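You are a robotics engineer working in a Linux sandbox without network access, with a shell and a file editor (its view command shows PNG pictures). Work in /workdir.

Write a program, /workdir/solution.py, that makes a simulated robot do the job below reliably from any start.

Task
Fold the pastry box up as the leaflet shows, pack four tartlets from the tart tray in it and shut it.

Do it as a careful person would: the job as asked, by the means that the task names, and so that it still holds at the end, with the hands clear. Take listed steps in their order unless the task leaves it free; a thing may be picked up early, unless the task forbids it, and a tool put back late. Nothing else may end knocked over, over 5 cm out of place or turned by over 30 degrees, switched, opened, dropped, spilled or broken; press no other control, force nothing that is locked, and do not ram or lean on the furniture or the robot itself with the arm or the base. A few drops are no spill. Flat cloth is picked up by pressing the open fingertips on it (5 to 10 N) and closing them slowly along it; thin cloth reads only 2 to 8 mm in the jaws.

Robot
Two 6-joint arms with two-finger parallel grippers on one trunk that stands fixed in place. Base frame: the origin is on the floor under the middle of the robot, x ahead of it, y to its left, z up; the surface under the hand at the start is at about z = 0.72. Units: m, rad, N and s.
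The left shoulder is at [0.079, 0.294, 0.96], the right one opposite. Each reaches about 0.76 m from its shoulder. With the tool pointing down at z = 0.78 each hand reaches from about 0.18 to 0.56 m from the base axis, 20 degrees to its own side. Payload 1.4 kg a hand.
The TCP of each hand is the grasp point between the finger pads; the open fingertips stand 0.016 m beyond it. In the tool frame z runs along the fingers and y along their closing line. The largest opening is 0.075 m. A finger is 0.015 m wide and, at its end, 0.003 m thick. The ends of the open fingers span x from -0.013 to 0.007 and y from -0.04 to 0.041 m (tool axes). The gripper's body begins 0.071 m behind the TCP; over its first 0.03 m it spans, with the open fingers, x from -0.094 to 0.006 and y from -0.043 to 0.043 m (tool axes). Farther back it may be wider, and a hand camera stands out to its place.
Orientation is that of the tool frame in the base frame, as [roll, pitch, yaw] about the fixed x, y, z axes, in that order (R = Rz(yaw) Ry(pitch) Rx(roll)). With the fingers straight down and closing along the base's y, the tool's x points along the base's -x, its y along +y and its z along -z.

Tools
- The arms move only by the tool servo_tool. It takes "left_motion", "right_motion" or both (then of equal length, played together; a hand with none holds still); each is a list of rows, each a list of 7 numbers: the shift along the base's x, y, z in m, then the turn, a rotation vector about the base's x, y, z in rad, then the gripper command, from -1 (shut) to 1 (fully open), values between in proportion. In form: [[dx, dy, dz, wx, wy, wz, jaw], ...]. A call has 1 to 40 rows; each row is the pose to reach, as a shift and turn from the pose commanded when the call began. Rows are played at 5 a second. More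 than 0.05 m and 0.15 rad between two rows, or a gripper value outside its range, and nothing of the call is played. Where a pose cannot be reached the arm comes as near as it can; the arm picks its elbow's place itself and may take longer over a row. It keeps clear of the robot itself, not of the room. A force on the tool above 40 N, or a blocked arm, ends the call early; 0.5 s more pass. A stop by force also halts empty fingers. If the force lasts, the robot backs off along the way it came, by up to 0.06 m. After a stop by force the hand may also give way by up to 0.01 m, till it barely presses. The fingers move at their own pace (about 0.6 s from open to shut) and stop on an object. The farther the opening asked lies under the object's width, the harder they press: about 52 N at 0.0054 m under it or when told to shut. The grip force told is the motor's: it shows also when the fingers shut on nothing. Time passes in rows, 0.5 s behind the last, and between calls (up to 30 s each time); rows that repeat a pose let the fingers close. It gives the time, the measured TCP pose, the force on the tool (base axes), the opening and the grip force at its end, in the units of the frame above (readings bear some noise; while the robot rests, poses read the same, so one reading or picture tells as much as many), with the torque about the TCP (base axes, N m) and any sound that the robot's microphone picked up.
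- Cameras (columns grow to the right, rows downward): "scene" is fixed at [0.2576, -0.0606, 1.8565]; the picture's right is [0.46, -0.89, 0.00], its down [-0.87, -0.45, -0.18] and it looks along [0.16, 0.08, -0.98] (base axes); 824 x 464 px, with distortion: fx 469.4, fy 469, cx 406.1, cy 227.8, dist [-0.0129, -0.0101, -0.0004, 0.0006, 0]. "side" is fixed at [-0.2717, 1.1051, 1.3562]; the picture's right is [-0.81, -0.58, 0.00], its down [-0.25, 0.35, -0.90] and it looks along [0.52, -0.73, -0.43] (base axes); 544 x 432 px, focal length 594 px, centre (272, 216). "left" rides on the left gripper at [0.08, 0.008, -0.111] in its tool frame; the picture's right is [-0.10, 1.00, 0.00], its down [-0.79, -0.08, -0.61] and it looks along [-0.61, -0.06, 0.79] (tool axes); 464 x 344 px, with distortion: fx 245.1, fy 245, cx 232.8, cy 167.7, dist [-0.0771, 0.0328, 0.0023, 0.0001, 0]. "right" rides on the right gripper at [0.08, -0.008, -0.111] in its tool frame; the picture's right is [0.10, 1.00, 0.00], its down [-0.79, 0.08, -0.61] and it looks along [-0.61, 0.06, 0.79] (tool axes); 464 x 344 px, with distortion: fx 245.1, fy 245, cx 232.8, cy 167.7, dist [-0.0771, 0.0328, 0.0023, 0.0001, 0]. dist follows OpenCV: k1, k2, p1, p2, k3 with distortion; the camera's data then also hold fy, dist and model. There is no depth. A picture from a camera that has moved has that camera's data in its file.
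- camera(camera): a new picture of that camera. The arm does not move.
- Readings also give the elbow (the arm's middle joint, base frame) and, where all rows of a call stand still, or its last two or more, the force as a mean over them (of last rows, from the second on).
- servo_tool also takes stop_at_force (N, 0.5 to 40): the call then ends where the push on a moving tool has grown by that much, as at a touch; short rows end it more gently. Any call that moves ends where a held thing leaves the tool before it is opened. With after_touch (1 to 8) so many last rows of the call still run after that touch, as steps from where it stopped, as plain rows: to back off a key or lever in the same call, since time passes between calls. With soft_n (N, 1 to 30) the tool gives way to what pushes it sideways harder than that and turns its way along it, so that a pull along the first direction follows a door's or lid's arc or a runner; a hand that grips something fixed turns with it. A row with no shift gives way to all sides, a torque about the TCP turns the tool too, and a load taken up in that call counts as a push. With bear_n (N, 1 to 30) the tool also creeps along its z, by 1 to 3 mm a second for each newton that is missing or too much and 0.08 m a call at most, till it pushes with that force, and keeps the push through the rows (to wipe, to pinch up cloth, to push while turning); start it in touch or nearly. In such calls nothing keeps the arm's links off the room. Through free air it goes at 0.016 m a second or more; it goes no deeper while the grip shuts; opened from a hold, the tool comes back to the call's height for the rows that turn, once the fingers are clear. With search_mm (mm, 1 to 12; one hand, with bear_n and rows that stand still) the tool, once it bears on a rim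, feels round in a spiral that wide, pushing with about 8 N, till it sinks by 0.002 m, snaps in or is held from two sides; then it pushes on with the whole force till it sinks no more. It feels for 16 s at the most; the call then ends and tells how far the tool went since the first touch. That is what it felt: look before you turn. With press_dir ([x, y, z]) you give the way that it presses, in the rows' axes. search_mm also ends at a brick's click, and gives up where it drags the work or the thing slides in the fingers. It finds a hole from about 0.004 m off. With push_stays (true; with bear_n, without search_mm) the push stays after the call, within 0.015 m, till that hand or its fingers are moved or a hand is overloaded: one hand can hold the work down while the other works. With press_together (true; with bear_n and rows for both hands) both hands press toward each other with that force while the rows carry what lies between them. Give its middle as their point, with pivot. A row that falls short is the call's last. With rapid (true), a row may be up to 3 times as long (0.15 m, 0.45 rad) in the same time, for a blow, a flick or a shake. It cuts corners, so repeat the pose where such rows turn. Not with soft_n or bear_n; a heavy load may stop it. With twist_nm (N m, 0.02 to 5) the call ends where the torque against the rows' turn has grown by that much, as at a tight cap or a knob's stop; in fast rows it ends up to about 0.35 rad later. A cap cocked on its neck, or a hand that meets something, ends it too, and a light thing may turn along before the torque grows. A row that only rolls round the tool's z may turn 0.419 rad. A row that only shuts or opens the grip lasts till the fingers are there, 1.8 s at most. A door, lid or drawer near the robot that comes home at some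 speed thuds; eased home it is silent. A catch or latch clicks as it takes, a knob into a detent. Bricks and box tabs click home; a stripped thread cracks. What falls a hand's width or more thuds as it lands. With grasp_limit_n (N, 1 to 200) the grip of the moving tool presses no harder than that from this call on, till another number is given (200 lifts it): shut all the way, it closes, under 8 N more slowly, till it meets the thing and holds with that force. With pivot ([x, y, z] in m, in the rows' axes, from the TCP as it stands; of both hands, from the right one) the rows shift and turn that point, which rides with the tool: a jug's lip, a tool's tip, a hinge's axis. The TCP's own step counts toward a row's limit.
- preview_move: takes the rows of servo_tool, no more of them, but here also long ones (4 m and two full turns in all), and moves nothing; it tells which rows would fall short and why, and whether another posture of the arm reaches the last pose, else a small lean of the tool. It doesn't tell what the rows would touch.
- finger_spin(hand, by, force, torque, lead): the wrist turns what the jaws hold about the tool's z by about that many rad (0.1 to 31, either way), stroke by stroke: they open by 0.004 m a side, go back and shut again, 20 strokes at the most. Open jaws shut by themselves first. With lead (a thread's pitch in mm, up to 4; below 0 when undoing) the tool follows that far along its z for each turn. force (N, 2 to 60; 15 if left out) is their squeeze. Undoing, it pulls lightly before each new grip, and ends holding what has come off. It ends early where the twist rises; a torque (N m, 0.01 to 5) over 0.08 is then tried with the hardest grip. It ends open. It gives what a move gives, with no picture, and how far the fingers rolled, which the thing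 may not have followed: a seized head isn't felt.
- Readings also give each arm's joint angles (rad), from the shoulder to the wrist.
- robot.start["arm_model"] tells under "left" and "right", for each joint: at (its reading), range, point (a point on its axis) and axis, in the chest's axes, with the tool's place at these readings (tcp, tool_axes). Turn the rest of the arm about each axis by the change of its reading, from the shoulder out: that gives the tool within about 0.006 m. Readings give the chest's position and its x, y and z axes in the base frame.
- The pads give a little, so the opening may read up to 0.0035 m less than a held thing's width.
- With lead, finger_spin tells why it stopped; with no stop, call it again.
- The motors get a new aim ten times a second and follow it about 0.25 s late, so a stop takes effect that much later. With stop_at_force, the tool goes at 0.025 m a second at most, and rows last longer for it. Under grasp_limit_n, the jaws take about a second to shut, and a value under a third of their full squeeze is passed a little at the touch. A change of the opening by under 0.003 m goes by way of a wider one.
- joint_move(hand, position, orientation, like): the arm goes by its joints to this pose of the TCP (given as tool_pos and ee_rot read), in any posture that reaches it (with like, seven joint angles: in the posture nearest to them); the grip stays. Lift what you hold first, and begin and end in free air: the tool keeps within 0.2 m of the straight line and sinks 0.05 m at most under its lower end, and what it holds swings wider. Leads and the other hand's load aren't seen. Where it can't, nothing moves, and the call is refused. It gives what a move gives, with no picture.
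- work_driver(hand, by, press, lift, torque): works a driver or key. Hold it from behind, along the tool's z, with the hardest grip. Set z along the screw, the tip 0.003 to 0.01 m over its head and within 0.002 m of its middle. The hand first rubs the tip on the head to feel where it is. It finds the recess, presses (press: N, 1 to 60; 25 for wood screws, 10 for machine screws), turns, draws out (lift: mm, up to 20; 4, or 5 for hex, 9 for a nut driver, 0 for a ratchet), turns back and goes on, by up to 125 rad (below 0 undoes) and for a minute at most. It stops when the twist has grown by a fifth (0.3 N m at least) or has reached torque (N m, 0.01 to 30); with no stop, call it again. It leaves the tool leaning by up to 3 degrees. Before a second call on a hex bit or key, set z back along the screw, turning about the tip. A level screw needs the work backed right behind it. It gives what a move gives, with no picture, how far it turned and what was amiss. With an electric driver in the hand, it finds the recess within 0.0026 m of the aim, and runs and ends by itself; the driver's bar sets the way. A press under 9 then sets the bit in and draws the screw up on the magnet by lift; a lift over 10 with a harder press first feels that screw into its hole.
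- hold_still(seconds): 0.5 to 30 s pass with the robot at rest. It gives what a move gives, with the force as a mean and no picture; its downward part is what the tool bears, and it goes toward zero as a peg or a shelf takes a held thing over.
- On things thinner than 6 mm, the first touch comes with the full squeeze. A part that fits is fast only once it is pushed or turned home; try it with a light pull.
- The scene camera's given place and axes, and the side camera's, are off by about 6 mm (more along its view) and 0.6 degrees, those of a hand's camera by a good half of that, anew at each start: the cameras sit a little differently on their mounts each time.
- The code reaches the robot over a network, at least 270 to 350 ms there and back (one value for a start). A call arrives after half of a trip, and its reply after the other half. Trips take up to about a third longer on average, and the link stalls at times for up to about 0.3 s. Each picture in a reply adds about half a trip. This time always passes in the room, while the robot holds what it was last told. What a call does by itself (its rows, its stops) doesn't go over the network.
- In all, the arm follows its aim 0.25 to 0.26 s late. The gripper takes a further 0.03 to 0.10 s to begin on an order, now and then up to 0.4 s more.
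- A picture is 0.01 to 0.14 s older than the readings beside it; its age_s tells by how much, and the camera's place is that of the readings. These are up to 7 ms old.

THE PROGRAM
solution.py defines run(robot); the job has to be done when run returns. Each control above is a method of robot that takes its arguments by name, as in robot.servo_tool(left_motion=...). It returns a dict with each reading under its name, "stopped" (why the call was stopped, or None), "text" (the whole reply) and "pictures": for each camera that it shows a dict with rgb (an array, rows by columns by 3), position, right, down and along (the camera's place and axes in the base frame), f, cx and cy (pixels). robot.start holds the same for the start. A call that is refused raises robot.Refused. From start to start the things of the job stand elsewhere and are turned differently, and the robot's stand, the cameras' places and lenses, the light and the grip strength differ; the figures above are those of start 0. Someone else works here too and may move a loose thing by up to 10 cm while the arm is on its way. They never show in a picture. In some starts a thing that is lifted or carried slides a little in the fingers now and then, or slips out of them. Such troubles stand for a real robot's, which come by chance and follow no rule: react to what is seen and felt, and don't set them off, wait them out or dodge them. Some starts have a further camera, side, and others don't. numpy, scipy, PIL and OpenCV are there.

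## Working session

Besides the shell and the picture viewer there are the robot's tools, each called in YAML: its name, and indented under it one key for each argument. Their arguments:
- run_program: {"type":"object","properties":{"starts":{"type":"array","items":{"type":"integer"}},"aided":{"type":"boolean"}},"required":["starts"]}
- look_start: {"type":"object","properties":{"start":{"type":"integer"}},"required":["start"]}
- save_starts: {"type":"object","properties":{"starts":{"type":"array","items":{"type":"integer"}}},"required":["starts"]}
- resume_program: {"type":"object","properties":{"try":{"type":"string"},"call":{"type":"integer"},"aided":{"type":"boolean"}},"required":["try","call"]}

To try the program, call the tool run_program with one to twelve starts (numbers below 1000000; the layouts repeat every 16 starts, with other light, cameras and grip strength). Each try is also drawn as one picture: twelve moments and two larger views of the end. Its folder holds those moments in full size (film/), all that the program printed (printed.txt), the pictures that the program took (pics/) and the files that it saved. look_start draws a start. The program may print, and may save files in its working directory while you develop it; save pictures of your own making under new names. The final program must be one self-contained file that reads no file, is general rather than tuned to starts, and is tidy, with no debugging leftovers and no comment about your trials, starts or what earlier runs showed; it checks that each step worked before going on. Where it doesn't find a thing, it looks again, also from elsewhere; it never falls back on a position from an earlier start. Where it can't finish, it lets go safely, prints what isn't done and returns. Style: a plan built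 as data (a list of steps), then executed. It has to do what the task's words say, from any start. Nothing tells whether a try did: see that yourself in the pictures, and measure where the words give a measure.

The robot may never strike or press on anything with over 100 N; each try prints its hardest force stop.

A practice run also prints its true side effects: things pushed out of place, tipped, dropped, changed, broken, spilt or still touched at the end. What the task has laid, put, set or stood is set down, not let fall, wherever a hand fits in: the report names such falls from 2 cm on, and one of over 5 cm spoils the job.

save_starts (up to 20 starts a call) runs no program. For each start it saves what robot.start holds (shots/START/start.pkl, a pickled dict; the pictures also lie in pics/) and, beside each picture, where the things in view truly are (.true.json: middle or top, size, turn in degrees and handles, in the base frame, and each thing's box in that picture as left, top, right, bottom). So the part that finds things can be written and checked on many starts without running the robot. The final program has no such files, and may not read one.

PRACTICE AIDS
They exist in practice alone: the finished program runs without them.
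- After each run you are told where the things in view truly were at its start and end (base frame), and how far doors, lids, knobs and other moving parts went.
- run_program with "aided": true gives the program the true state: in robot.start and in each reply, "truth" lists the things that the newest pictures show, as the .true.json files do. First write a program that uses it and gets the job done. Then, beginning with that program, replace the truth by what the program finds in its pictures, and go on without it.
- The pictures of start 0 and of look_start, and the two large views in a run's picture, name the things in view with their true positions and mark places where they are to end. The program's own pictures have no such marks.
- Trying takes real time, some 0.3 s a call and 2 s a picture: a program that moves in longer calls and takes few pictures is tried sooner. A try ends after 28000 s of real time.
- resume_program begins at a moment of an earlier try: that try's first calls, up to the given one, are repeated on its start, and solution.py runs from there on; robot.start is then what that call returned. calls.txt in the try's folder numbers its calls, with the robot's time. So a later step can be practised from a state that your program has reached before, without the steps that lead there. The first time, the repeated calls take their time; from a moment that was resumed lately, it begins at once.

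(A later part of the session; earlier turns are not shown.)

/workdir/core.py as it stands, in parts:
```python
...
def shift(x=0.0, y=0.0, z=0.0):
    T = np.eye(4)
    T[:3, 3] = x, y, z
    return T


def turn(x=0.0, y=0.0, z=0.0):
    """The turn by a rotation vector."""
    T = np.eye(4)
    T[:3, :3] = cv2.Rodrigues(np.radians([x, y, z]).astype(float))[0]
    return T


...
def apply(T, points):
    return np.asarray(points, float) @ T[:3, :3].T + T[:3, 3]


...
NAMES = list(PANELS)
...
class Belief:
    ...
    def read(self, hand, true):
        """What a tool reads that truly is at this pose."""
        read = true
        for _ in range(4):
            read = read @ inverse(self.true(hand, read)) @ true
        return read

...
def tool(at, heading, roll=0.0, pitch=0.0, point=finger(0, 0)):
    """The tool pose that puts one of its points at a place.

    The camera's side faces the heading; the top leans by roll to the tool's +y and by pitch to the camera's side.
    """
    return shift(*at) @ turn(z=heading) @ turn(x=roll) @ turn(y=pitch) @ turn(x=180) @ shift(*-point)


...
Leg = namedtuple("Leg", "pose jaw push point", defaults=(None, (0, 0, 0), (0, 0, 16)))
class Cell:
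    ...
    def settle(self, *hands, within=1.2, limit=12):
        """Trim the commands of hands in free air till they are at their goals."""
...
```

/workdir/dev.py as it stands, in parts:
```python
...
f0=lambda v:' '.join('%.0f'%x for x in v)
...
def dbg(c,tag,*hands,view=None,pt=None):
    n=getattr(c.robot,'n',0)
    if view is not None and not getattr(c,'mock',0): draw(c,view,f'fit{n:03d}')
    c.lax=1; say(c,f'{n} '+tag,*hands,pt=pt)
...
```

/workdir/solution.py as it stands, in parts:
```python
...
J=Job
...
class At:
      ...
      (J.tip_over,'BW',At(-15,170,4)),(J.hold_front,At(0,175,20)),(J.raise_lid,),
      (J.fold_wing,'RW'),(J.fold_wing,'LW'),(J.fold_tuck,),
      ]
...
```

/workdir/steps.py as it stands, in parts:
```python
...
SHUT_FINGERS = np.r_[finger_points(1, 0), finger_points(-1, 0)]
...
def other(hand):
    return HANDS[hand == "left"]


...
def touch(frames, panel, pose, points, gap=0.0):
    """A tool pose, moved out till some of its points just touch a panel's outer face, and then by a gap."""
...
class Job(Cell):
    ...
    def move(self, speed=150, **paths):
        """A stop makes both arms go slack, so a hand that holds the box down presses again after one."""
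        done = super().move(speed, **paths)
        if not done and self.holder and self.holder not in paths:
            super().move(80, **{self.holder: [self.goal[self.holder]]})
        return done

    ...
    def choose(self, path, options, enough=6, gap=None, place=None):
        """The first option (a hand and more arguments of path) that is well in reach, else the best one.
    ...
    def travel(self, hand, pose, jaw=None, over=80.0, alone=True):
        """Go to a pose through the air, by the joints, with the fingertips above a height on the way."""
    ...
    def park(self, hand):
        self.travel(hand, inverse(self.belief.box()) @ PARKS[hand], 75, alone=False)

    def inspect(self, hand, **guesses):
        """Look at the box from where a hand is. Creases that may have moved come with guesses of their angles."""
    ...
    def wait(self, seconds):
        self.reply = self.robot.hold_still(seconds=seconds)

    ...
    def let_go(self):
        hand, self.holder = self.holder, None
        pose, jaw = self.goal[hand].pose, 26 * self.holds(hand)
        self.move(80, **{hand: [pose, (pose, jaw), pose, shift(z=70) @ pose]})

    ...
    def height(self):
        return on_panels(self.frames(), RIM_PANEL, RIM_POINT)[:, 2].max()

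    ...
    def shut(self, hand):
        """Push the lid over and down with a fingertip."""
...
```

```bash
cd /workdir; sed -n 331,641p steps.py
```

```text
        self.inspect(hand)
        legs = path(peak, *how)
        self.move(60, **{hand: legs[:4]})
        dbg(self, "clamped", hand)  # DEV
        self.move(80, **{hand: legs[4:]})
        self.wait(seconds)
        dbg(self, "turned", hand)  # DEV
        rest = held(kept(peak), *how[1:])
        self.move(100, **{hand: [held((peak + kept(peak)) / 2, *how[1:]), rest]})
        if place is not None:
            self.carry(hand, place)
        self.move(100, **{hand: [(rest, 30), rest, rest @ shift(z=-70 + depth)]})
        self.inspect(hand, **{name: (kept(peak),)})

    def wait(self, seconds):
        self.reply = self.robot.hold_still(seconds=seconds)

    def hold(self, hand, at, force=14):
        """Pin the bottom of the box with shut fingers."""
        def path(heading, lean, aside):
            pose = self.leaning(hand, [*at, CARD][:3], heading, lean, aside)
            return [Leg(shift(z=60) @ pose, 0), shift(z=3) @ pose, Leg(pose, 0, (0, 0, -force))]
        own = (90 if hand == "left" else 270) - self.belief["box"][2]
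        aside = (own - self.bearing(hand, at) + 180) % 360 - 180
        _, *how = self.choose(path, [(hand, own + (90 if hand == "left" else -90), lean, part * aside)
                                     for lean in (30, 38, 45) for part in (1, 0.5, 0)])
        self.travel(hand, path(*how)[0].pose, 0)
        self.inspect(hand)
        self.move(80, **{hand: path(*how)[1:]})
        self.holder = hand
        dbg(self, "pinned", hand)  # DEV

    def hold_front(self, place, hand="right"):
        """Clamp the locked front wall, take the box to a place, and hold it down there."""
        def path(x, pitch, flip):
            pose = shift(y=3.5) @ grip(self.frames(), "FW", (x, -110), pitch - 90, flip) @ shift(-2)
            return [(shift(z=55) @ pose, 30), (pose, 30), (pose, 0), pose, Leg(about(pose[:3, 3], x=-3) @ pose, 0, (0, 0, -6))]
        _, *how = self.choose(path, [(hand, x, pitch, flip) for pitch in (0, -15, -30) for x in (0, -25) for flip in (1, -1)],
                              place=place)
        self.travel(hand, *path(*how)[0], over=70)
        self.inspect(hand)
        self.settle(hand)
        self.move(60, **{hand: path(*how)[1:4]}, grasp_limit_n=25)
        dbg(self, "clamped", hand)  # DEV
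        self.move(60, **{hand: path(*how)[4:]})
        self.holder = hand
        self.present(place)

    def present(self, place):
        """The hand that holds the front wall takes the box to a place."""
        hand, pressing = self.holder, self.goal[self.holder]
        self.move(60, **{hand: [pressing.pose]})
        self.carry(hand, place)
        self.settle(hand)
        self.move(60, **{hand: [pressing]})
        dbg(self, "holding", hand)  # DEV

    def let_go(self):
        hand, self.holder = self.holder, None
        pose, jaw = self.goal[hand].pose, 26 * self.holds(hand)
        self.move(80, **{hand: [pose, (pose, jaw), pose, shift(z=70) @ pose]})

    def sweep(self, hand, name, place, options, peak, force, seconds, gap):
        """Push a flap round its crease with a finger, and hold it there so that it takes a set.

        place(angle, gap, *option) is the leg that brings the finger to the flap, or near it, at that angle.
        """
        def path(*how):
            def pressing(angle):
                push = force * max(angle - start + 20, KEPT * angle) / 70
                return place(angle, 0, *how)._replace(push=push * self.frames(**{name: angle})[NAMES.index(name)][:3, 2])

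            def above(leg):
                return leg._replace(pose=shift(z=55 - apply(leg.pose, leg.point)[2]) @ leg.pose)
            start = self.belief[name]
            first, last = place(start, 11, *how), place(KEPT_HELD * peak, 10, *how)
            back = [place(angle, 0, *how) for angle in np.linspace(peak, KEPT_HELD * peak, 4)[1:]]
            return [above(first), first, *map(pressing, np.linspace(start, peak, 2 + int((peak - start) / 15)))], [
                *back, last, above(last)]
        _, *how = self.choose(lambda *how: path(*how)[0], [(hand, *option) for option in options], 5, lambda _, *how: gap(path(*how)[0]))
        self.travel(hand, *path(*how)[0][0][:2], over=55)
        self.inspect(hand)
        there, back = path(*how)
        self.move(90, **{hand: there[:2]})
        self.move(50, **{hand: there[2:]})
        dbg(self, "swept", hand)  # DEV
        self.settle(hand, within=2)
        self.wait(seconds)
        dbg(self, "held", hand)  # DEV
        self.move(120, **{hand: back})
        self.inspect(hand, **{name: (KEPT_HELD * peak,)})

    def fold_ear(self, hand, ear, goal):
        s, e = np.sign(PANELS[ear][3][1])

        def place(angle, gap, heading, lean):
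            frames = self.frames(**{ear: angle})
            at = apply(frames[NAMES.index(ear)], (s * 98, e * 117, 0))
            return Leg(touch(frames, ear, self.leaning(hand, [*at[:2], 16], heading + s * e * (angle - 70) / 2, lean), SHUT_FINGERS, gap), 0)

        def gap(legs):
            return min(card_gap(self.frames(), apply(leg.pose, SHUT_FINGERS), [PANELS[ear][0]]).min() for leg in legs[2:]) - 6
        toward = np.degrees(np.arctan2(-e * cos(70), s * sin(70)))
        options = [(toward + turned, lean) for lean in (0, 10, 20, 30) for turned in (0, 25, -25, 50, -50, 75, -75, 100, -100)]
        self.sweep(hand, ear, place, options, goal / KEPT_HELD, 1.3, 4, gap)

    def tip_over(self, wall, place):
        """Clamp a side and tip the box over the crease of its front or back wall, so that the table bends the wall."""
        e = np.sign(PANELS[wall][1][1])

        def tipped(angle):
            return about((0, e * 86.5, CARD / 2), x=-e * angle)

        def path(peak, side, flip, pitch, y):
            s = np.sign(PANELS[side][1][0])
            near = grip(self.frames(), side, (s * 93, y), 90 - s * (90 + pitch), flip) @ shift(-2)
            return [(shift(z=45) @ near, 30), (near, 30), (near, 0), near] + [
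                Leg(tipped(angle) @ near, 0, (0, 0, -5 * angle / peak)) for angle in np.linspace(0, peak, 6)[1:]]

        def gap(hand, peak, *how):
            return min(self.clearance(hand, leg.pose, tipped(angle) @ self.frames(**{wall: angle}))
                       for leg, angle in zip(path(peak, *how)[4:], np.linspace(0, peak, 6)[1:]))
        hand, *how = self.choose(path, [(hand, peak, side, flip, -e * pitch, -e * y) for peak in (80, 72, 64, 56) for y in (0, 50)
                                        for pitch in (30, 15, 0) for side in ("LS", "RS") for hand in HANDS for flip in (1, -1)], 2, gap, place)
        self.travel(hand, path(*how)[0][0], 30, over=50)
        self.inspect(hand)
        legs = path(*how)
        self.move(60, **{hand: legs[:4]})
        dbg(self, "clamped", hand)  # DEV
        self.carry(hand, place)
        self.move(80, **{hand: legs[4:]})
        self.wait(5)
        dbg(self, "tipped", hand)  # DEV
        self.move(80, **{hand: legs[:2:-1]})
        dbg(self, "back", hand)  # DEV
        self.move(100, **{hand: [legs[1], legs[1], legs[0]]})
        self.inspect(hand, **{wall: (kept(how[0] - 15),)})

    def curl_front(self, crease, depth, peaks):
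        """Clamp the inner wall at some depth from a crease, and bend that crease, with the front wall on the table."""
        y = PANELS[crease][1][1] - depth

        def shape(angle, wall):
            return self.frames(**{"FW": wall, "WT": 2, "IW": 2, crease: angle - wall - 2})

        def held(angle, wall, x, pitch, flip):
            return grip(shape(angle, wall), "IW", (x, y), pitch - 90, flip) @ shift(-2)

        def turning(peak, ahead):
            wall = self.belief["FW"]
            return [(angle, np.interp(angle, [wall + 15, 75], [wall, 0])) for angle in np.linspace(wall + ahead, peak, 7)]

        def path(peak, ahead, *how):
            near = held(*turning(peak, ahead)[0], *how)
            flap = grip(self.frames(), "IW", (how[0], y), -90, 1)
            wide = shift(*apply(flap, finger(0, 0)) - apply(near, finger(0, 0))) @ near
            return [(wide @ shift(z=-60), 30), (wide, 30), (wide, 0), near] + [
                Leg(held(angle, wall, *how), 0, (0, 0, -np.interp(angle, [45, 90], [0, 7]))) for angle, wall in turning(peak, ahead)[1:]]

        def gap(hand, peak, ahead, *how):
            pose, walls = held(peak, 0, *how), ["RS", "LS", "RFE", "LFE"]
            return min(card_gap(self.frames(), apply(pose, SHUT_FINGERS), walls).min(), self.clearance(hand, pose, self.frames(), walls))
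        hand, peak, ahead, *how = self.choose(path, [
            (hand, peak, ahead, x, pitch, flip) for peak in peaks for ahead in (0, 10, 20)
            for pitch, x in ((0, -10), (0, 10), (-15, 0), (15, 0), (-30, 12), (30, -12), (-40, 20), (40, -20))
            for hand in HANDS for flip in (1, -1)], 2, gap)
        self.travel(hand, path(peak, ahead, *how)[0][0], 30, over=70)
        self.inspect(hand)
        legs = path(peak, ahead, *how)
        self.move(60, **{hand: legs[:2]})
        self.settle(hand, within=0.8)
        dbg(self, "around", hand)  # DEV
        self.move(60, **{hand: legs[2:4]})
        dbg(self, "clamped", hand)  # DEV
        self.move(80, **{hand: legs[4:]})
        dbg(self, "turned", hand)  # DEV
        self.wait(6)
        dbg(self, "held", hand)  # DEV
        rest = held(kept(peak) + 25, 25, *how)
        self.move(80, **{hand: [held(peak - 15, 5, *how), rest]})
        dbg(self, "back", hand)  # DEV
        self.move(100, **{hand: [(rest, 24), rest, rest @ shift(z=-60)]})
        self.inspect(hand, FW=(15,), **{crease: (kept(peak),)})

    def lock_front(self, hand):
        """Raise the front wall with one finger, tip its curled end over the ears with the other, and squeeze it home."""
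        def leg(y, z, lean, jaw, push, heading, pitch):
            tip = finger(-1 if heading == 180 else 1, jaw, -1.5)
            return Leg(shift(0, y, z) @ turn(x=lean) @ tool([0, 0, 0], heading, 0, pitch, tip), jaw, (0, *push), tip)

        def behind(angle):
            wall = self.frames(FW=angle)[NAMES.index("FW")]
            at = apply(wall, (0, -124.5, 0)) + (0, 5.4, -5.9) if angle < 48 else apply(wall, (0, -116.5, 0))
            return at[1], max(4, at[2])

        def paths(*how):
            start = self.belief["FW"]
            y, z = behind(start)
            rising = [(*behind(a), 42, 62, (a - start) / 22 * np.array([sin(a), cos(a)])) for a in np.linspace(start, 84, 8)]
            return [[leg(*row, *how) for row in rows] for rows in [
                [(y - 62, z + 60, 42, 62, (0, 0))], [(y - 9, z, 42, 62, (0, 0))], rising[:4], rising[4:],
                [(-91, 31, 56, 62, (3, 0)), (-91, 31, 56, 42, (3, 0)), (-91, 31, 40, 38, (1, -3))], [(-91, 31, 22, 33, (-1.5, -7))],
                [(-91, 30, 5, 30, (-2.5, -9))]]]
        _, *how = self.choose(lambda *how: sum(paths(*how), []), [
            (hand, heading, pitch) for pitch in (0, 10, -10, 20, -20, 30, -30) for heading in (180, 0)], 4)
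        self.travel(hand, paths(*how)[0][0].pose, 62, over=75)
        self.inspect(hand)
        for k, (*legs, step) in enumerate(paths(*how)[1:]):
            self.move(50, **{hand: [*legs, step]})
            if k == 2:
                self.wait(8)
            self.settle(hand, within=2, limit=20)
            dbg(self, f"aim {f0(apply(step.pose, step.point)[1:])} has {f0(apply(self.pose(hand), step.point))}", hand)  # DEV
        for press in (7, 10, 13, 16, 19, 22):
            low = apply(self.pose(hand), step.point)[2] < 27
            self.trim[hand] *= not low
            step = leg(-90, 5 if low else 26, 0, 28, (0 if low else -1 - press / 8, -press * (0.6 if low else 1)), *how)
            self.move(50, **{hand: [step, step]})
            dbg(self, f"press {press} has {f0(apply(self.pose(hand), step.point))}", hand)  # DEV
            if apply(self.pose(hand), step.point)[2] < 10:
                shut = leg(-88.5, 6, 0, 10, (0, 0), *how)
                self.move(40, **{hand: [shut._replace(jaw=0)] * 4})
                dbg(self, "squeezed", hand)  # DEV
                self.move(40, **{hand: [shut._replace(jaw=12)] * 3 + [shut._replace(jaw=28)] * 2})
                dbg(self, "opened", hand)  # DEV
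                if "click" in self.reply["text"]:
                    break
        self.move(80, **{hand: [leg(-97, 80, 0, 28, (0, 0), *how)]})
        self.inspect(hand, FW=(90,), WT=(85,), IW=(95,))

    def turn_flap(self, name, panel, grips, peaks, aheads=(0,), lifts=((0, 0),), hand="left"):
        """Clamp a panel that stands free, and turn it round a crease to a peak; the lid is lifted or lowered to suit."""
        def shape(angle, lift):
            return self.frames(**{"BW": self.belief["BW"] + lift, name: angle})

        def held(angle, lift, x, y, back, flip):
            return grip(shape(angle, lift), panel, (x, y), back, flip) @ shift(-2)

        def path(peak, ahead, first, last, *how):
            start = self.belief[name]
            near = held(start + ahead, first, *how)
            wide = shift(*apply(held(start, 0, *how), finger(0, 0)) - apply(near, finger(0, 0))) @ near
            return [(wide @ shift(z=-45), 36), (wide, 36), (near, 0), near] + [
                held(*turned, *how) for turned in np.linspace((start + ahead, first), (peak, last), 7)[1:]]

        def gap(_, peak, ahead, first, last, *how):
            return 9 if card_gap(shape(peak, last), apply(held(peak, last, *how), SHUT_FINGERS), ["LID"]).min() > -1 else -9
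        _, peak, ahead, first, last, *how = self.choose(path, [
            (hand, peak, ahead, *lift, *how) for peak in peaks for ahead in aheads for lift in lifts for how in grips], 3, gap)
        outside = path(peak, ahead, first, last, *how)[0][0]
        self.travel(hand, outside, 36, over=self.height() + 15)
        self.inspect(hand)
        legs = path(peak, ahead, first, last, *how)
        self.move(60, **{hand: legs[:2]})
        self.settle(hand)
        self.move(60, **{hand: legs[2:4]})
        dbg(self, "clamped", hand)  # DEV
        self.move(80, **{hand: legs[4:]})
        dbg(self, "turned", hand)  # DEV
        self.settle(hand, within=2)
        self.wait(10 if peak >= peaks[2] else 3)
        dbg(self, "held", hand)  # DEV
        *back, rest = [held(*turned, *how) for turned in np.linspace((peak, last), (kept(peak), 0), 4)[1:]]
        self.move(100, **{hand: [*back, rest]})
        dbg(self, "back", hand)  # DEV
        self.move(100, **{hand: [(rest, 24), rest, rest @ shift(z=-45)]})
        self.inspect(hand, **{name: (kept(peak),)})

    def height(self):
        return on_panels(self.frames(), RIM_PANEL, RIM_POINT)[:, 2].max()

    def raise_lid(self):
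        self.turn_flap("BW", "TUCK", [(x, 296, 90 + pitch, flip) for pitch in (0, 15, -15, 30) for x in (0, -30, 30)
                                      for flip in (1, -1)], (100, 92, 86), (0, 15))

    def fold_wing(self, wing):
        s = np.sign(PANELS[wing][1][0])
        grips = [(s * 98, 259, 90 - s * out, flip * s) for out, flip in ((30, -1), (15, -1), (45, -1), (45, 1), (60, 1), (0, -1), (-10, -1))]
        for _ in range(3):
            if self.belief[wing] < 84:
                self.turn_flap(wing, wing, grips, (150, 146, 142, 135, 124, 112, 100), (0, 15), ((0, 0), (10, 20), (20, 25)))

    def fold_tuck(self):
        self.turn_flap("TUCK", "TUCK", [(x, 299, 90 + pitch, flip) for pitch in (0, 20, -20, 40, -40) for x in (0, -30, 30)
                                        for flip in (1, -1)], (132, 125, 118), (0, 15), ((0, 0), (0, -15), (0, -30)))

    def shut(self, hand):
        """Push the lid over and down with a fingertip."""
        def leg(wall, angle, gap, force, heading, pitch):
            frames = self.frames(BW=wall, LID=angle - wall)[NAMES.index("LID")]
            lean = np.interp(angle, [50, 110, 180], [-65, -35, -5])
            return Leg(shift(*apply(frames, (0, 255, -2 - gap))) @ turn(x=lean) @ tool([0, 0, 0], heading, 0, pitch), 0, force * frames[:3, 2])

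        def path(*how):
            wall, start = self.belief["BW"], self.belief["BW"] + self.belief["LID"]
            return [leg(wall, start, 45, 0, *how), leg(wall, start, 5, 0, *how)] + [
                leg(np.interp(angle, [start, 110, 165, 180], [wall, 80, 80, 90]), angle, 0, force, *how)
                for angle, force in [((start + 110) / 2, 0.5), (110, 1), (130, 1), (150, 1), (162, 1), (170, 2), (175, 3), (180, 5)]]
        _, *how = self.choose(path, [(hand, heading, pitch) for pitch in (0, 10, -10, 20, -20) for heading in (180, 0)], 4)
        self.travel(hand, path(*how)[0].pose, 0, over=230)
        for k, step in enumerate(path(*how)[1:]):
            self.move(70, **{hand: [step]})
            self.settle(hand, within=2, limit=15)
            dbg(self, f"aim {f0(apply(step.pose, step.point)[1:])} has {f0(apply(self.pose(hand), step.point))}", hand)  # DEV
            if k == 3 and self.holder:
                self.let_go()
                self.park(other(hand))
        self.wait(5)
        dbg(self, "pressed", hand)  # DEV
        self.move(70, **{hand: [step.pose, shift(z=90) @ step.pose]})
        self.inspect(hand, BW=(90,), LID=(90,))
```

```bash
cd /workdir; cat dev.py mock.py mk.py seg.sh tl.sh fits.py
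```

```text
import pickle,os,glob,re
from core import *
np.set_printoptions(precision=1,suppress=True,linewidth=220)
SH={'left side':'LS','right side':'RS','left front ear':'LFE','right front ear':'RFE','left back ear':'LBE','right back ear':'RBE','front wall':'FW','wall top':'WT','inner wall':'IW','back wall':'BW','lid':'LID','left lid wing':'LW','right lid wing':'RW','lid flap':'TUCK'}
f1=lambda v:' '.join('%.1f'%x for x in v)
f0=lambda v:' '.join('%.0f'%x for x in v)
LOG=[]
import builtins
_print=builtins.print
ONLY=[]
SHOW=[None]   # None: all; else only the lines that start with one of these
def _log(*a,**k):
    t=' '.join(map(str,a))
    if k.get('file'): return _print(*a,**k)
    if os.getcwd()!='/workdir':
        with open('all.txt','a') as f: f.write(t+'\n')
    if SHOW[0] is None or t.startswith(SHOW[0]): _print(t)
builtins.print=_log
def truth(c):
    ang={}; box=None
    for t in c.reply.get('truth') or []:
        if t['name']=='pastry box': box=t
        elif 'now' in t and 'pastry' in t['name']: k=t['name'][11:]; ang[SH.get(k,k)]=t['now']
    return box,ang
def say(c,tag,*hands,pt=None):
    box,ang=truth(c); s=tag
    for h in hands:
        p=finger(0,0) if pt is None else pt
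        LOG.append((h,c.aim[h],c.reading(h),c.reply[h+'_contact_force'],c.reply[h+'_ft_torque'],tag)); pickle.dump(LOG,open('log.pkl','wb'))
        s+=f" | {h[0]} {f1(apply(c.pose(h),p))} F {f0(c.force(h))} w{c.opening(h):.1f}"
        if c.reply[h+'_grip_force']>1.5: s+=f" g{c.reply[h+'_grip_force']:.0f}"
    if box: s+=f" | box {f0(apply(inverse(c.belief.box()),1000*np.array(box['centre'])))} y{(box['yaw']-c.belief['box'][2]+180)%360-180:.0f} t{box['tilt']:.0f}"
    s+=' '+' '.join(f'{k}{ang[k]:.0f}' for k in CREASES if abs(ang.get(k,0))>0.9 and (not ONLY or k in ONLY))
    snd=[l for l in c.reply['text'].split('\n') if not l.startswith(('left_','right_','time_s','chest','left joints','right joints','Pictures','pictures'))]
    snd=' '.join(l for l in snd if not l.startswith(('stops so far','taken','stopped'))).replace('approached as far as the arm can','').replace('; the commanded pose is now the measured one','')
    print(s,snd[:110])
    if 'out of reach' in c.reply['text'] and not getattr(c,'lax',0): raise SystemExit
def from_truth(c,box=True,spread=(8,8,3)):
    b,ang=truth(c)
    if box and b: c.belief.expect('box',[b['centre'][0]*1e3,b['centre'][1]*1e3,b['yaw']],spread)
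    for k,v in ang.items(): c.belief.expect(k,v,0.3 if abs(v)<1 else 1)
def draw(c,view,name,sc=2):
    im=view.rgb[:,:,::-1]; im=(255*np.clip(im/np.percentile(im,99.5),0,1)**0.75).astype(np.uint8); im=cv2.resize(im,None,fx=sc,fy=sc,interpolation=cv2.INTER_CUBIC)
    F=inverse(c.belief.eye(view))@c.belief.panels()
    for p in view.pixels(on_panels(F,RIM_PANEL,RIM_POINT+[0,0,1.5])):
        if abs(p).max()<2000: cv2.circle(im,tuple(((p+.5)*sc-.5).round().astype(int)),1,(255,0,0),-1)
    cv2.imwrite(name+'.png',im)
def look(c,h,wide=False,quiet=False):
    v=c.view(h); a=apply(c.pose(h),finger(0,0)) if h in HANDS else np.zeros(3)
    s=c.belief.see_box(v,wide)
    if not quiet: print('  look',h,'%.2f'%s,c.belief.debug['found'],'innov',f1(apply(c.pose(h),finger(0,0))-a) if h in HANDS else '','box',c.belief['box'])
    return v
def save(c,key): pickle.dump((c.belief.x,c.belief.cov,c.mounts,c.trim,c.aim,c.jaw,c.goal),open(f'{key}.pkl','wb'))
def load(c,key,aim=True):
    f=sorted(glob.glob(f'/workdir/runs/*/{key}.pkl'))[-1]; d=pickle.load(open(f,'rb')); c.belief.x,c.belief.cov,c.mounts=d[:3]
    if aim: c.trim,c.aim,c.jaw,c.goal=d[3:]
def natural(c,h,p):
    d=apply(inverse(c.belief.box()),shoulder(h))-p
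    return np.degrees(np.arctan2(d[1],d[0]))
def reachable(c,h,p,heading,need=4):
    "least outward lean"
    a=natural(c,h,np.array(p,float))
    for lean in range(0,50,5):
        T=shift(*p)@turn(-lean*sin(a),lean*cos(a),0)@tool([0,0,0],heading)
        if margin(h,c.belief.box()@T)>need: break
    return T
def park(c,h):
    return inverse(c.belief.box())@tool([300,400 if h=='left' else -330,900],180)
def calibrate(c):
    from_truth(c)
    c.move(right=[(park(c,'right'),75)])
    for h,views in (('left',[([0,0,150],180),([0,60,110],110),([0,-60,90],215),([-30,-40,50],150)]),('right',[([0,0,150],215),([0,-60,90],265),([0,-70,90],160),([20,-70,50],215)])):
        got=False
        for i,(p,head) in enumerate(views):
            T=reachable(c,h,p,head)
            c.move(**{h:[(T,75),T,T]},speed=200); v=c.view(h)
            if not got: got=c.belief.see_fingers(v,c.opening(h))
            a=apply(c.pose(h),finger(0,0)); s=c.belief.see_box(v,wide=i<2)
            print('cal',h[0],'%.2f'%s,c.belief.debug['found'],'innov',f1(apply(c.pose(h),finger(0,0))-a),got,'lag',c.lag(h))
        c.move(**{h:[park(c,h)]},speed=200)

def leaning(c,h,p,heading,lean,point=finger(0,0)):
    a=natural(c,h,np.array(p,float))
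    return shift(*p)@turn(-lean*sin(a),lean*cos(a),0)@tool([0,0,0],heading,point=point)

_y=np.load('/workdir/col.npy')
def balls(h,T,j):
    F=list(links(h,joints(h,T)[0])); F[-1]=T; x=_y; P=[];R=[]
    def add(k,a,b,r,n,r2=None):
        u=np.linspace(0,1,n)[:,None]; P.append(apply(F[k],(1-u)*np.array(a)+u*np.array(b))); R.append(r+u[:,0]*((r if r2 is None else r2)-r))
    for s in(-1,1): add(4,[0,s*(j/2+3),8],[-40,s*(j/2+25),-55],8,4,8)
    add(4,[x[8],-50,-85],[x[8],50,-85],8,4)
    add(4,[x[12],-x[13],x[14]],[x[12],x[13],x[14]],x[15],4)
    add(4,[-44,0,x[16]],[-44,0,x[17]],x[18],3)
    add(4,[x[19],0,x[20]],[x[21],0,x[22]],x[23],3,x[24])
    add(2,[x[25],0,x[26]],[x[27],0,x[28]],x[29],3,x[30])
    add(1,[30,0,50],[225,0,62],45,6,30)
    return np.concatenate(P),np.concatenate(R)
def arm_gap2(A,B,ja=0,jb=0):
    P,R=balls('left',A,ja);Q,S=balls('right',B,jb); return (np.linalg.norm(P[:,None]-Q,axis=2)-R[:,None]-S).min()
def body_gap(h,T,j=0):
    P,R=balls(h,T,j); q=np.abs(P-[-200,0,788])-[364,450,88]
    return (np.linalg.norm(np.maximum(q,0),axis=1)+np.minimum(q.max(1),0)-R).min()

# ---- harness
class Counted:
    def __init__(s,robot,n): s.r=robot; s.n=n; s.start=robot.start; s.Refused=robot.Refused
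    def __getattr__(s,k):
        f=getattr(s.r,k)
        def g(**kw):
            s.n+=1; r=f(**kw)
            if r.get('stopped'): print('  !!',s.n,r['stopped'][:90])
            for l in r.get('text','').split('\n'):
                if re.search('sound|click|heard|thud|crack',l,re.I): print('  !!',s.n,l[:120])
            return r
        return g
QUIET=[]
def dbg(c,tag,*hands,view=None,pt=None):
    n=getattr(c.robot,'n',0)
    if view is not None and not getattr(c,'mock',0): draw(c,view,f'fit{n:03d}')
    c.lax=1; say(c,f'{n} '+tag,*hands,pt=pt)
def begin(robot,cls):
    "a fresh job, or the saved one of the moment that is resumed"
    t=robot.start['time_s']; job=cls.__new__(cls)
    if t<0.5:
        job.__init__(Counted(robot,0)); job.step=0; job.mock=type(robot).__name__=='Mock'; return job
    best=None
    for f in glob.glob('/workdir/runs/*/state_*.pkl'):
        d=pickle.load(open(f,'rb')); r=d['reply']
        e=abs(r['time_s']-t)/1000+sum(np.abs(np.array(r[h+'_tool_pos'])-robot.start[h+'_tool_pos']).sum() for h in HANDS)
        if best is None or e<best[0]-1e-9 or (abs(e-best[0])<1e-9 and f>best[1]): best=(e,f,d)
    e,f,d=best; print('resumed',f[14:],'%.4f'%e); n=d.pop('calls'); job.__dict__.update(d); job.robot=Counted(robot,n); job.mock=False; job.reply={**d['reply'],**robot.start}
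    return job
def keep(job):
    d={k:v for k,v in job.__dict__.items() if k!='robot'}; d['reply']={k:v for k,v in job.reply.items() if k!='pictures'}; d['calls']=job.robot.n
    pickle.dump(d,open(f'state_{job.robot.n:04d}.pkl','wb'))
def play(job,plan,first=None):
    if first is not None: job.step=first
    while job.step<len(plan):
        f,*a=plan[job.step]; a=[x(job) if type(x).__name__=='At' else x for x in a]; f(job,*a); job.step+=1
        job.reply=job.robot.hold_still(seconds=0.5); keep(job)
        say(job,f'== step {job.step-1} {f.__name__} {[x for x in a if isinstance(x,(str,int))]} call {job.robot.n} t{job.reply["time_s"]:.0f}')

AID=True
def aid(c,view,guesses):
    box,ang=truth(c)
    if not c.mock: pickle.dump(dict(camera=view.camera,pic=c.reply['pictures'][view.camera],tool=view.tool,belief=c.belief,guesses=guesses,ang=ang,box=box,jaw=dict(c.jaw)),open(f'view{c.robot.n:03d}.pkl','wb'))
    if c.mock:
        for k,v in guesses.items(): c.belief.expect(k,v[-1],1)
        return {}
    if not AID: return guesses
    for k,v in ang.items(): c.belief.expect(k,v,0.3 if abs(v)<1 else 1)
    for k in guesses:
        if k not in ang: print('   no truth for',k)
    return {k:v for k,v in guesses.items() if k not in ang}
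# dry run of solution.py on a kinematic stand-in: python3 mock.py START
import sys,pickle,importlib,os,tempfile
sys.path.insert(0,'/workdir')
import dev
from core import *
import core
class Mock:
    class Refused(Exception): pass
    def __init__(s,n):
        s.start=pickle.load(open(f'/workdir/shots/{n}/start.pkl','rb'))
        import json,glob
        s.start['truth']=json.load(open(glob.glob(f'/workdir/shots/{n}/pics/*scene*.true.json')[0]))['things']
        c=Cell(s); s.T=dict(c.aim); s.m=c.mounts; s.j={h:75 for h in HANDS}; s.n=0; s.rows=0
    def reply(s):
        r=dict(s.start,stopped=None,text='')
        for h in HANDS:
            r[h+'_tool_pos']=s.T[h][:3,3]/1000; r[h+'_ee_rot']=Rotation.from_matrix(s.T[h][:3,:3]).as_euler('xyz'); r[h+'_gripper_width']=max(1.7,s.j[h])/1000
        return r
    def servo_tool(s,**kw):
        s.n+=1; A=dict(s.T); worst={}
        n=max(len(kw.get(h+'_motion',[])) for h in HANDS); s.rows+=n
        for i in range(n):
            for h in HANDS:
                if h+'_motion' in kw:
                    r=kw[h+'_motion'][i]; T=turn(*np.degrees(r[3:6]))@A[h]; T[:3,3]=A[h][:3,3]+1000*np.array(r[:3]); s.T[h]=T; s.j[h]=(r[6]+1)*37.5
                    worst['reach '+h]=min(worst.get('reach '+h,99),margin(h,T))
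                    worst['body '+h]=min(worst.get('body '+h,99),dev.body_gap(h,T,s.j[h]))
            worst['arms']=min(worst.get('arms',99),dev.arm_gap2(s.T['left'],s.T['right'],s.j['left'],s.j['right'])-8)
        bad={k:round(v) for k,v in worst.items() if v<0}
        if bad:
            import traceback
            ln=[f.lineno for f in traceback.extract_stack() if f.filename.endswith(('solution.py','steps.py'))]
            print('!! line',ln,bad,{h:joints(h,s.T[h])[0].round() for h in HANDS if 'reach '+h in bad},file=sys.stderr)
        return s.reply()
    def hold_still(s,**k): return s.reply()
    def preview_move(s,**k): return dict(text='')
    def camera(s,camera):
        p=dict(s.start['pictures'].get(camera,s.start['pictures']['scene']))
        if camera in HANDS:
            T=s.T[camera]@s.m[camera]; p.update(position=T[:3,3]/1000,right=T[:3,0],down=T[:3,1],along=T[:3,2],rgb=p['rgb']*0)
        return dict(pictures={camera:p},stopped=None,text='')
if __name__=='__main__':
    import solution,io,contextlib; dev.SHOW[0]=None
    for n in sys.argv[1:]:
        os.chdir(tempfile.mkdtemp()); m=Mock(int(n))
        buf=io.StringIO()
        with contextlib.redirect_stdout(buf): solution.run(m)
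        print('\n'.join(l.split(' | ')[0] for l in buf.getvalue().split('\n') if 'choose' in l))
        print('start',n,'calls',m.n,'rows',m.rows)
# dry run from a step on: python3 mk.py STEP X0 [angles like BW=50]
import sys,mock,dev,os,tempfile,time
from steps import *
import solution
os.chdir(tempfile.mkdtemp()); dev.SHOW[0]=('choose',)
m=mock.Mock(6); m.start['truth']=[]; j=dev.begin(m,Job); j.x0=float(sys.argv[2])
for n,v in dict(RS=88,LS=88,RFE=90,LFE=90,RBE=82,LBE=82,FW=90,WT=81,IW=98).items(): j.belief.expect(n,v,1)
j.belief.expect('box',(j.x0,165,0),1)
for a in sys.argv[3:]: k,v=a.split('='); j.belief.expect(k,eval(v),1)
t=time.time(); dev.play(j,solution.PLAN,int(sys.argv[1])); print('choose time',time.time()-t,m.n,m.rows)
#!/bin/bash
# seg.sh RUN FROM_STEP TO_STEP [width]: the log between two steps of every start of a run
for d in runs/$(printf %03d $((10#$1)))_start*; do echo "--- ${d##*_}"; awk -v a="== step $(($2-1)) " -v b="== step $3 " 'index($0,a)==1{f=1;next} f{print} index($0,b)==1{f=0}' $d/all.txt | sed -E 's/ +/ /g; s/\| box [-0-9]+ [-0-9]+ [-0-9]+ y[-0-9]+ t0//' | grep -E "${PAT:-.}" | cut -c1-${4:-140}; done
#!/bin/bash
# tl.sh [width]: the newest run's log, shortened
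d=$(ls -d runs/* | tail -1); sed -E 's/ +/ /g; s/ ('"${DROP:-RBE|LBE}"')-?[0-9]+//g; s/\| box [-0-9]+ [-0-9]+ [-0-9]+ y[-0-9]+ t0//' $d/all.txt | grep -E "${PAT:-.}" | cut -c1-${1:-170}
import cv2,numpy as np,sys,glob,os
run=sorted(glob.glob('/workdir/runs/*'))[-1] if sys.argv[1]=='-' else glob.glob(f'/workdir/runs/{int(sys.argv[1]):03d}_*')[0]
fs=[f'{run}/fit{int(n):03d}.png' for n in sys.argv[4:]] or sorted(glob.glob(run+'/fit*.png'))
cols=int(sys.argv[2]); sc=float(sys.argv[3]); ims=[]
for f in fs:
    i=cv2.resize(cv2.imread(f),None,fx=sc,fy=sc,interpolation=cv2.INTER_AREA); cv2.putText(i,os.path.basename(f)[:-4],(3,14),0,0.5,(0,255,255),1); ims.append(i)
h=max(i.shape[0] for i in ims); w=max(i.shape[1] for i in ims)
M=np.zeros(((len(ims)+cols-1)//cols*h,min(cols,len(ims))*w,3),np.uint8)
for k,i in enumerate(ims): M[k//cols*h:k//cols*h+i.shape[0],k%cols*w:k%cols*w+i.shape[1]]=i
cv2.imwrite('/workdir/v/a.png',M); print(len(ims),M.shape)
```

```bash
cd /workdir; cp steps.py old/steps_v5.py; python3 - <<'E'
s=open('steps.py').read()
i=s.index('    def shut(self, hand):')
s=s[:i]+'''    def shut(self, hand="left"):
        """Push the lid over and down with shut fingers."""
        def leg(angle, gap, force, heading, pitch):
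            wall = np.interp(angle, [start, 110, 150, 170, 180], [self.belief["BW"], 88, 86, 83, 88])
            frames = self.frames(BW=wall, LID=angle - wall)
            lid, lean = frames[NAMES.index("LID")], np.interp(angle, [45, 90, 135, 180], [-40, -30, -20, -5])
            pose = shift(*apply(lid, (0, 262, 0))) @ turn(x=lean) @ tool([0, 0, 0], heading, 0, pitch)
            return Leg(touch(frames, "LID", pose, SHUT_FINGERS, gap), 0, force * lid[:3, 2])

        def paths(*how):
            behind = leg(start, 12, 0, *how)
            return [[behind._replace(pose=behind.pose @ shift(z=-45))], [behind],
                    [leg(angle, 0, (angle - start) / 60, *how) for angle in np.linspace(start, 118, 6)],
                    *([leg(angle, 0, force, *how)] for angle, force in [(135, 1), (150, 1), (162, 1), (168, 1.5), (174, 2.5), (180, 6)])]
        start = self.belief["BW"] + self.belief["LID"]
        holder, self.holder = self.holder, None
        _, *how = self.choose(lambda *how: sum(paths(*how), []), [
            (hand, heading, pitch) for pitch in (0, 10, -10, 20, -20, 30, -30) for heading in (180, 0)], 4)
        self.holder = holder
        self.travel(hand, paths(*how)[0][0].pose, 0, over=self.height() + 15)
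        for k, (*legs, step) in enumerate(paths(*how)[1:]):
            self.move(70, **{hand: [*legs, step]})
            self.settle(hand, within=2, limit=15)
            dbg(self, f"aim {f0(apply(step.pose, step.point)[1:])} has {f0(apply(self.pose(hand), step.point))}", hand)  # DEV
            if k == 1 and self.holder:
                self.let_go()
                self.park(other(hand))
                dbg(self, "alone", hand)  # DEV
        self.wait(8)
        dbg(self, "pressed", hand)  # DEV
        self.move(70, **{hand: [step.pose, shift(z=90) @ step.pose]})
        self.inspect(hand, BW=(90,), LID=(90,))
'''
s=s.replace('''(1, -1)], (132, 125, 118), (0, 15), ((0, 0), (0, -15), (0, -30)))''','''(1, -1)], (150, 146, 142, 132, 120), (0, 15), ((0, 0), (0, -15), (0, -30), (15, -15)))''')
open('steps.py','w').write(s)
s=open('solution.py').read()
s=s.replace("(J.fold_wing,'RW'),(J.fold_wing,'LW'),(J.fold_tuck,),","(J.fold_wing,'RW'),(J.present,At(0,175,5)),(J.fold_wing,'LW'),(J.fold_tuck,),(J.shut,),")
open('solution.py','w').write(s)
E
python3 mk.py 22 385; python3 mk.py 22 415
```

```text
choose left 72 RS 1 0 0 slack 7
choose right -25 -15 1 slack 7
choose left 100 15 0 0 0 296 90 -1 slack 4
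choose left 135 0 20 25 98 259 90 -1 slack 4
choose left 150 0 0 0 98 259 45 1 slack 4
choose left 124 0 0 0 -98 259 135 -1 slack 3
choose left 150 0 10 20 -98 259 105 1 slack 3
choose left 150 0 0 -30 30 299 110 -1 slack 3
choose left 180 10 slack 17
choose time 20.763240814208984 70 558
choose left 72 LS -1 0 0 slack 2
choose right 0 -30 1 slack 17
choose left 100 0 0 0 30 296 105 -1 slack 3
choose left 135 0 20 25 98 259 90 -1 slack 4
choose left 150 15 0 0 98 259 45 1 slack 4
choose left 124 0 0 0 -98 259 135 -1 slack 3
choose left 150 0 10 20 -98 259 105 1 slack 4
choose left 150 0 0 -30 30 299 110 -1 slack 4
choose left 180 10 slack 16
choose time 22.999910593032837 70 565!! line [614, 594, 55] {'arms': -7} {}
!! line [638, 55] {'arms': 0} {}
!! line [642, 391, 55] {'arms': -1} {}
!! line [642, 391, 55] {'arms': -4} {}
```

```bash
cd /workdir; sed -i 's/np.linspace(start, 118, 6)/np.linspace(start, 112, 6)/; s/\[(135, 1), (150, 1)/[(124, 1), (137, 1), (150, 1)/' steps.py
```

```text
(no output)
```

resume_program:
  try: "runs/071_start7"
  call: 197
  aided: true

```text
start 7: the program ran to its end; ended at 940 s after 202 calls; force stops 0; side effects: none; picture: runs/076_start7/film.png
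truly, at the start (base frame, m): pastry box middle [0.352, -0.018, 0.721], turned -15.0 degrees; tartlet middle [0.374, -0.299, 0.733], turned 121.0 degrees; pastry box inside top [0.352, -0.016, 0.723], turned -15.0 degrees; tartlet middle [0.521, -0.337, 0.733], turned 75.0 degrees; tartlet middle [0.299, -0.287, 0.733], turned 144.0 degrees; tartlet middle [0.446, -0.326, 0.733], turned 98.0 degrees; pastry box left side middle [0.255, 0.008, 0.721], turned to 0.0 degrees (shut 90.0, open 0.0); pastry box left front ear middle [0.227, -0.094, 0.721], turned to 0.0 degrees (shut 90.0, open 0.0); tart tray middle [0.41, -0.312, 0.724], turned 75.0 degrees; pastry box front wall middle [0.324, -0.12, 0.721], turned to -0.0 degrees (shut 90.0, open 0.0); hopper lid middle [0.36, -0.507, 0.736], turned -90.0 degrees; pastry box wall top middle [0.318, -0.141, 0.721], turned to 0.0 degrees (shut 90.0, open 0.0); pastry box inner wall middle [0.313, -0.161, 0.721], turned to 0.0 degrees (shut 90.0, open 0.0); pastry box left back ear middle [0.283, 0.109, 0.721], turned to 0.0 degrees (shut 90.0, open 0.0); pastry box back wall middle [0.379, 0.084, 0.721], turned to -0.0 degrees (shut 90.0, open 0.0); pastry box right side middle [0.448, -0.044, 0.721], turned to 0.0 degrees (shut 90.0, open 0.0)
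truly, at the end (base frame, m): pastry box middle [0.426, -0.14, 0.721], turned 11.0 degrees; tartlet middle [0.374, -0.299, 0.733], turned 121.0 degrees; pastry box inside top [0.425, -0.138, 0.723], turned 11.0 degrees; tartlet middle [0.521, -0.337, 0.733], turned 75.0 degrees; tartlet middle [0.299, -0.287, 0.733], turned 144.0 degrees; tartlet middle [0.446, -0.326, 0.733], turned 98.0 degrees; pastry box lid flap middle [0.383, 0.09, 0.857], turned to 89.2 degrees (shut 90.0, open 0.0); pastry box lid middle [0.393, 0.037, 0.795], turned to 3.9 degrees (shut 90.0, open 0.0); pastry box right lid wing middle [0.47, 0.045, 0.807], turned to 89.4 degrees (shut 90.0, open 0.0); pastry box left lid wing middle [0.312, 0.016, 0.806], turned to 62.8 degrees (shut 90.0, open 0.0); pastry box back wall middle [0.407, -0.04, 0.732], turned to 35.5 degrees (shut 90.0, open 0.0); pastry box right back ear middle [0.47, -0.044, 0.74], turned to 83.2 degrees (shut 90.0, open 0.0); pastry box left back ear middle [0.35, -0.066, 0.74], turned to 82.4 degrees (shut 90.0, open 0.0); pastry box left front ear middle [0.383, -0.233, 0.74], turned to 89.4 degrees (shut 90.0, open 0.0); tart tray middle [0.41, -0.312, 0.724], turned 75.0 degrees; pastry box wall top middle [0.441, -0.222, 0.759], turned to 84.5 degrees (shut 90.0, open 0.0)
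truly, parts that move: pastry box left side turns from 90 (shut) to 0 (open) degrees: 0 at the start, 0 to 91.7 on the way, 88.5 at the end; pastry box left front ear turns from 90 (shut) to 0 (open) degrees: 0 at the start, 0 to 98.4 on the way, 89.4 at the end; pastry box front wall turns from 90 (shut) to 0 (open) degrees: -0 at the start, -0 to 90.7 on the way, 90.6 at the end; pastry box wall top turns from 90 (shut) to 0 (open) degrees: 0 at the start, 0 to 98 on the way, 84.5 at the end; pastry box inner wall turns from 90 (shut) to 0 (open) degrees: 0 at the start, 0 to 110.7 on the way, 96 at the end; pastry box left back ear turns from 90 (shut) to 0 (open) degrees: 0 at the start, 0 to 87.5 on the way, 82.4 at the end; pastry box back wall turns from 90 (shut) to 0 (open) degrees: -0 at the start, -0 to 71.4 on the way, 35.5 at the end; pastry box right side turns from 90 (shut) to 0 (open) degrees: 0 at the start, 0 to 90.3 on the way, 89.1 at the end
  !! 236 heard: click, click
```

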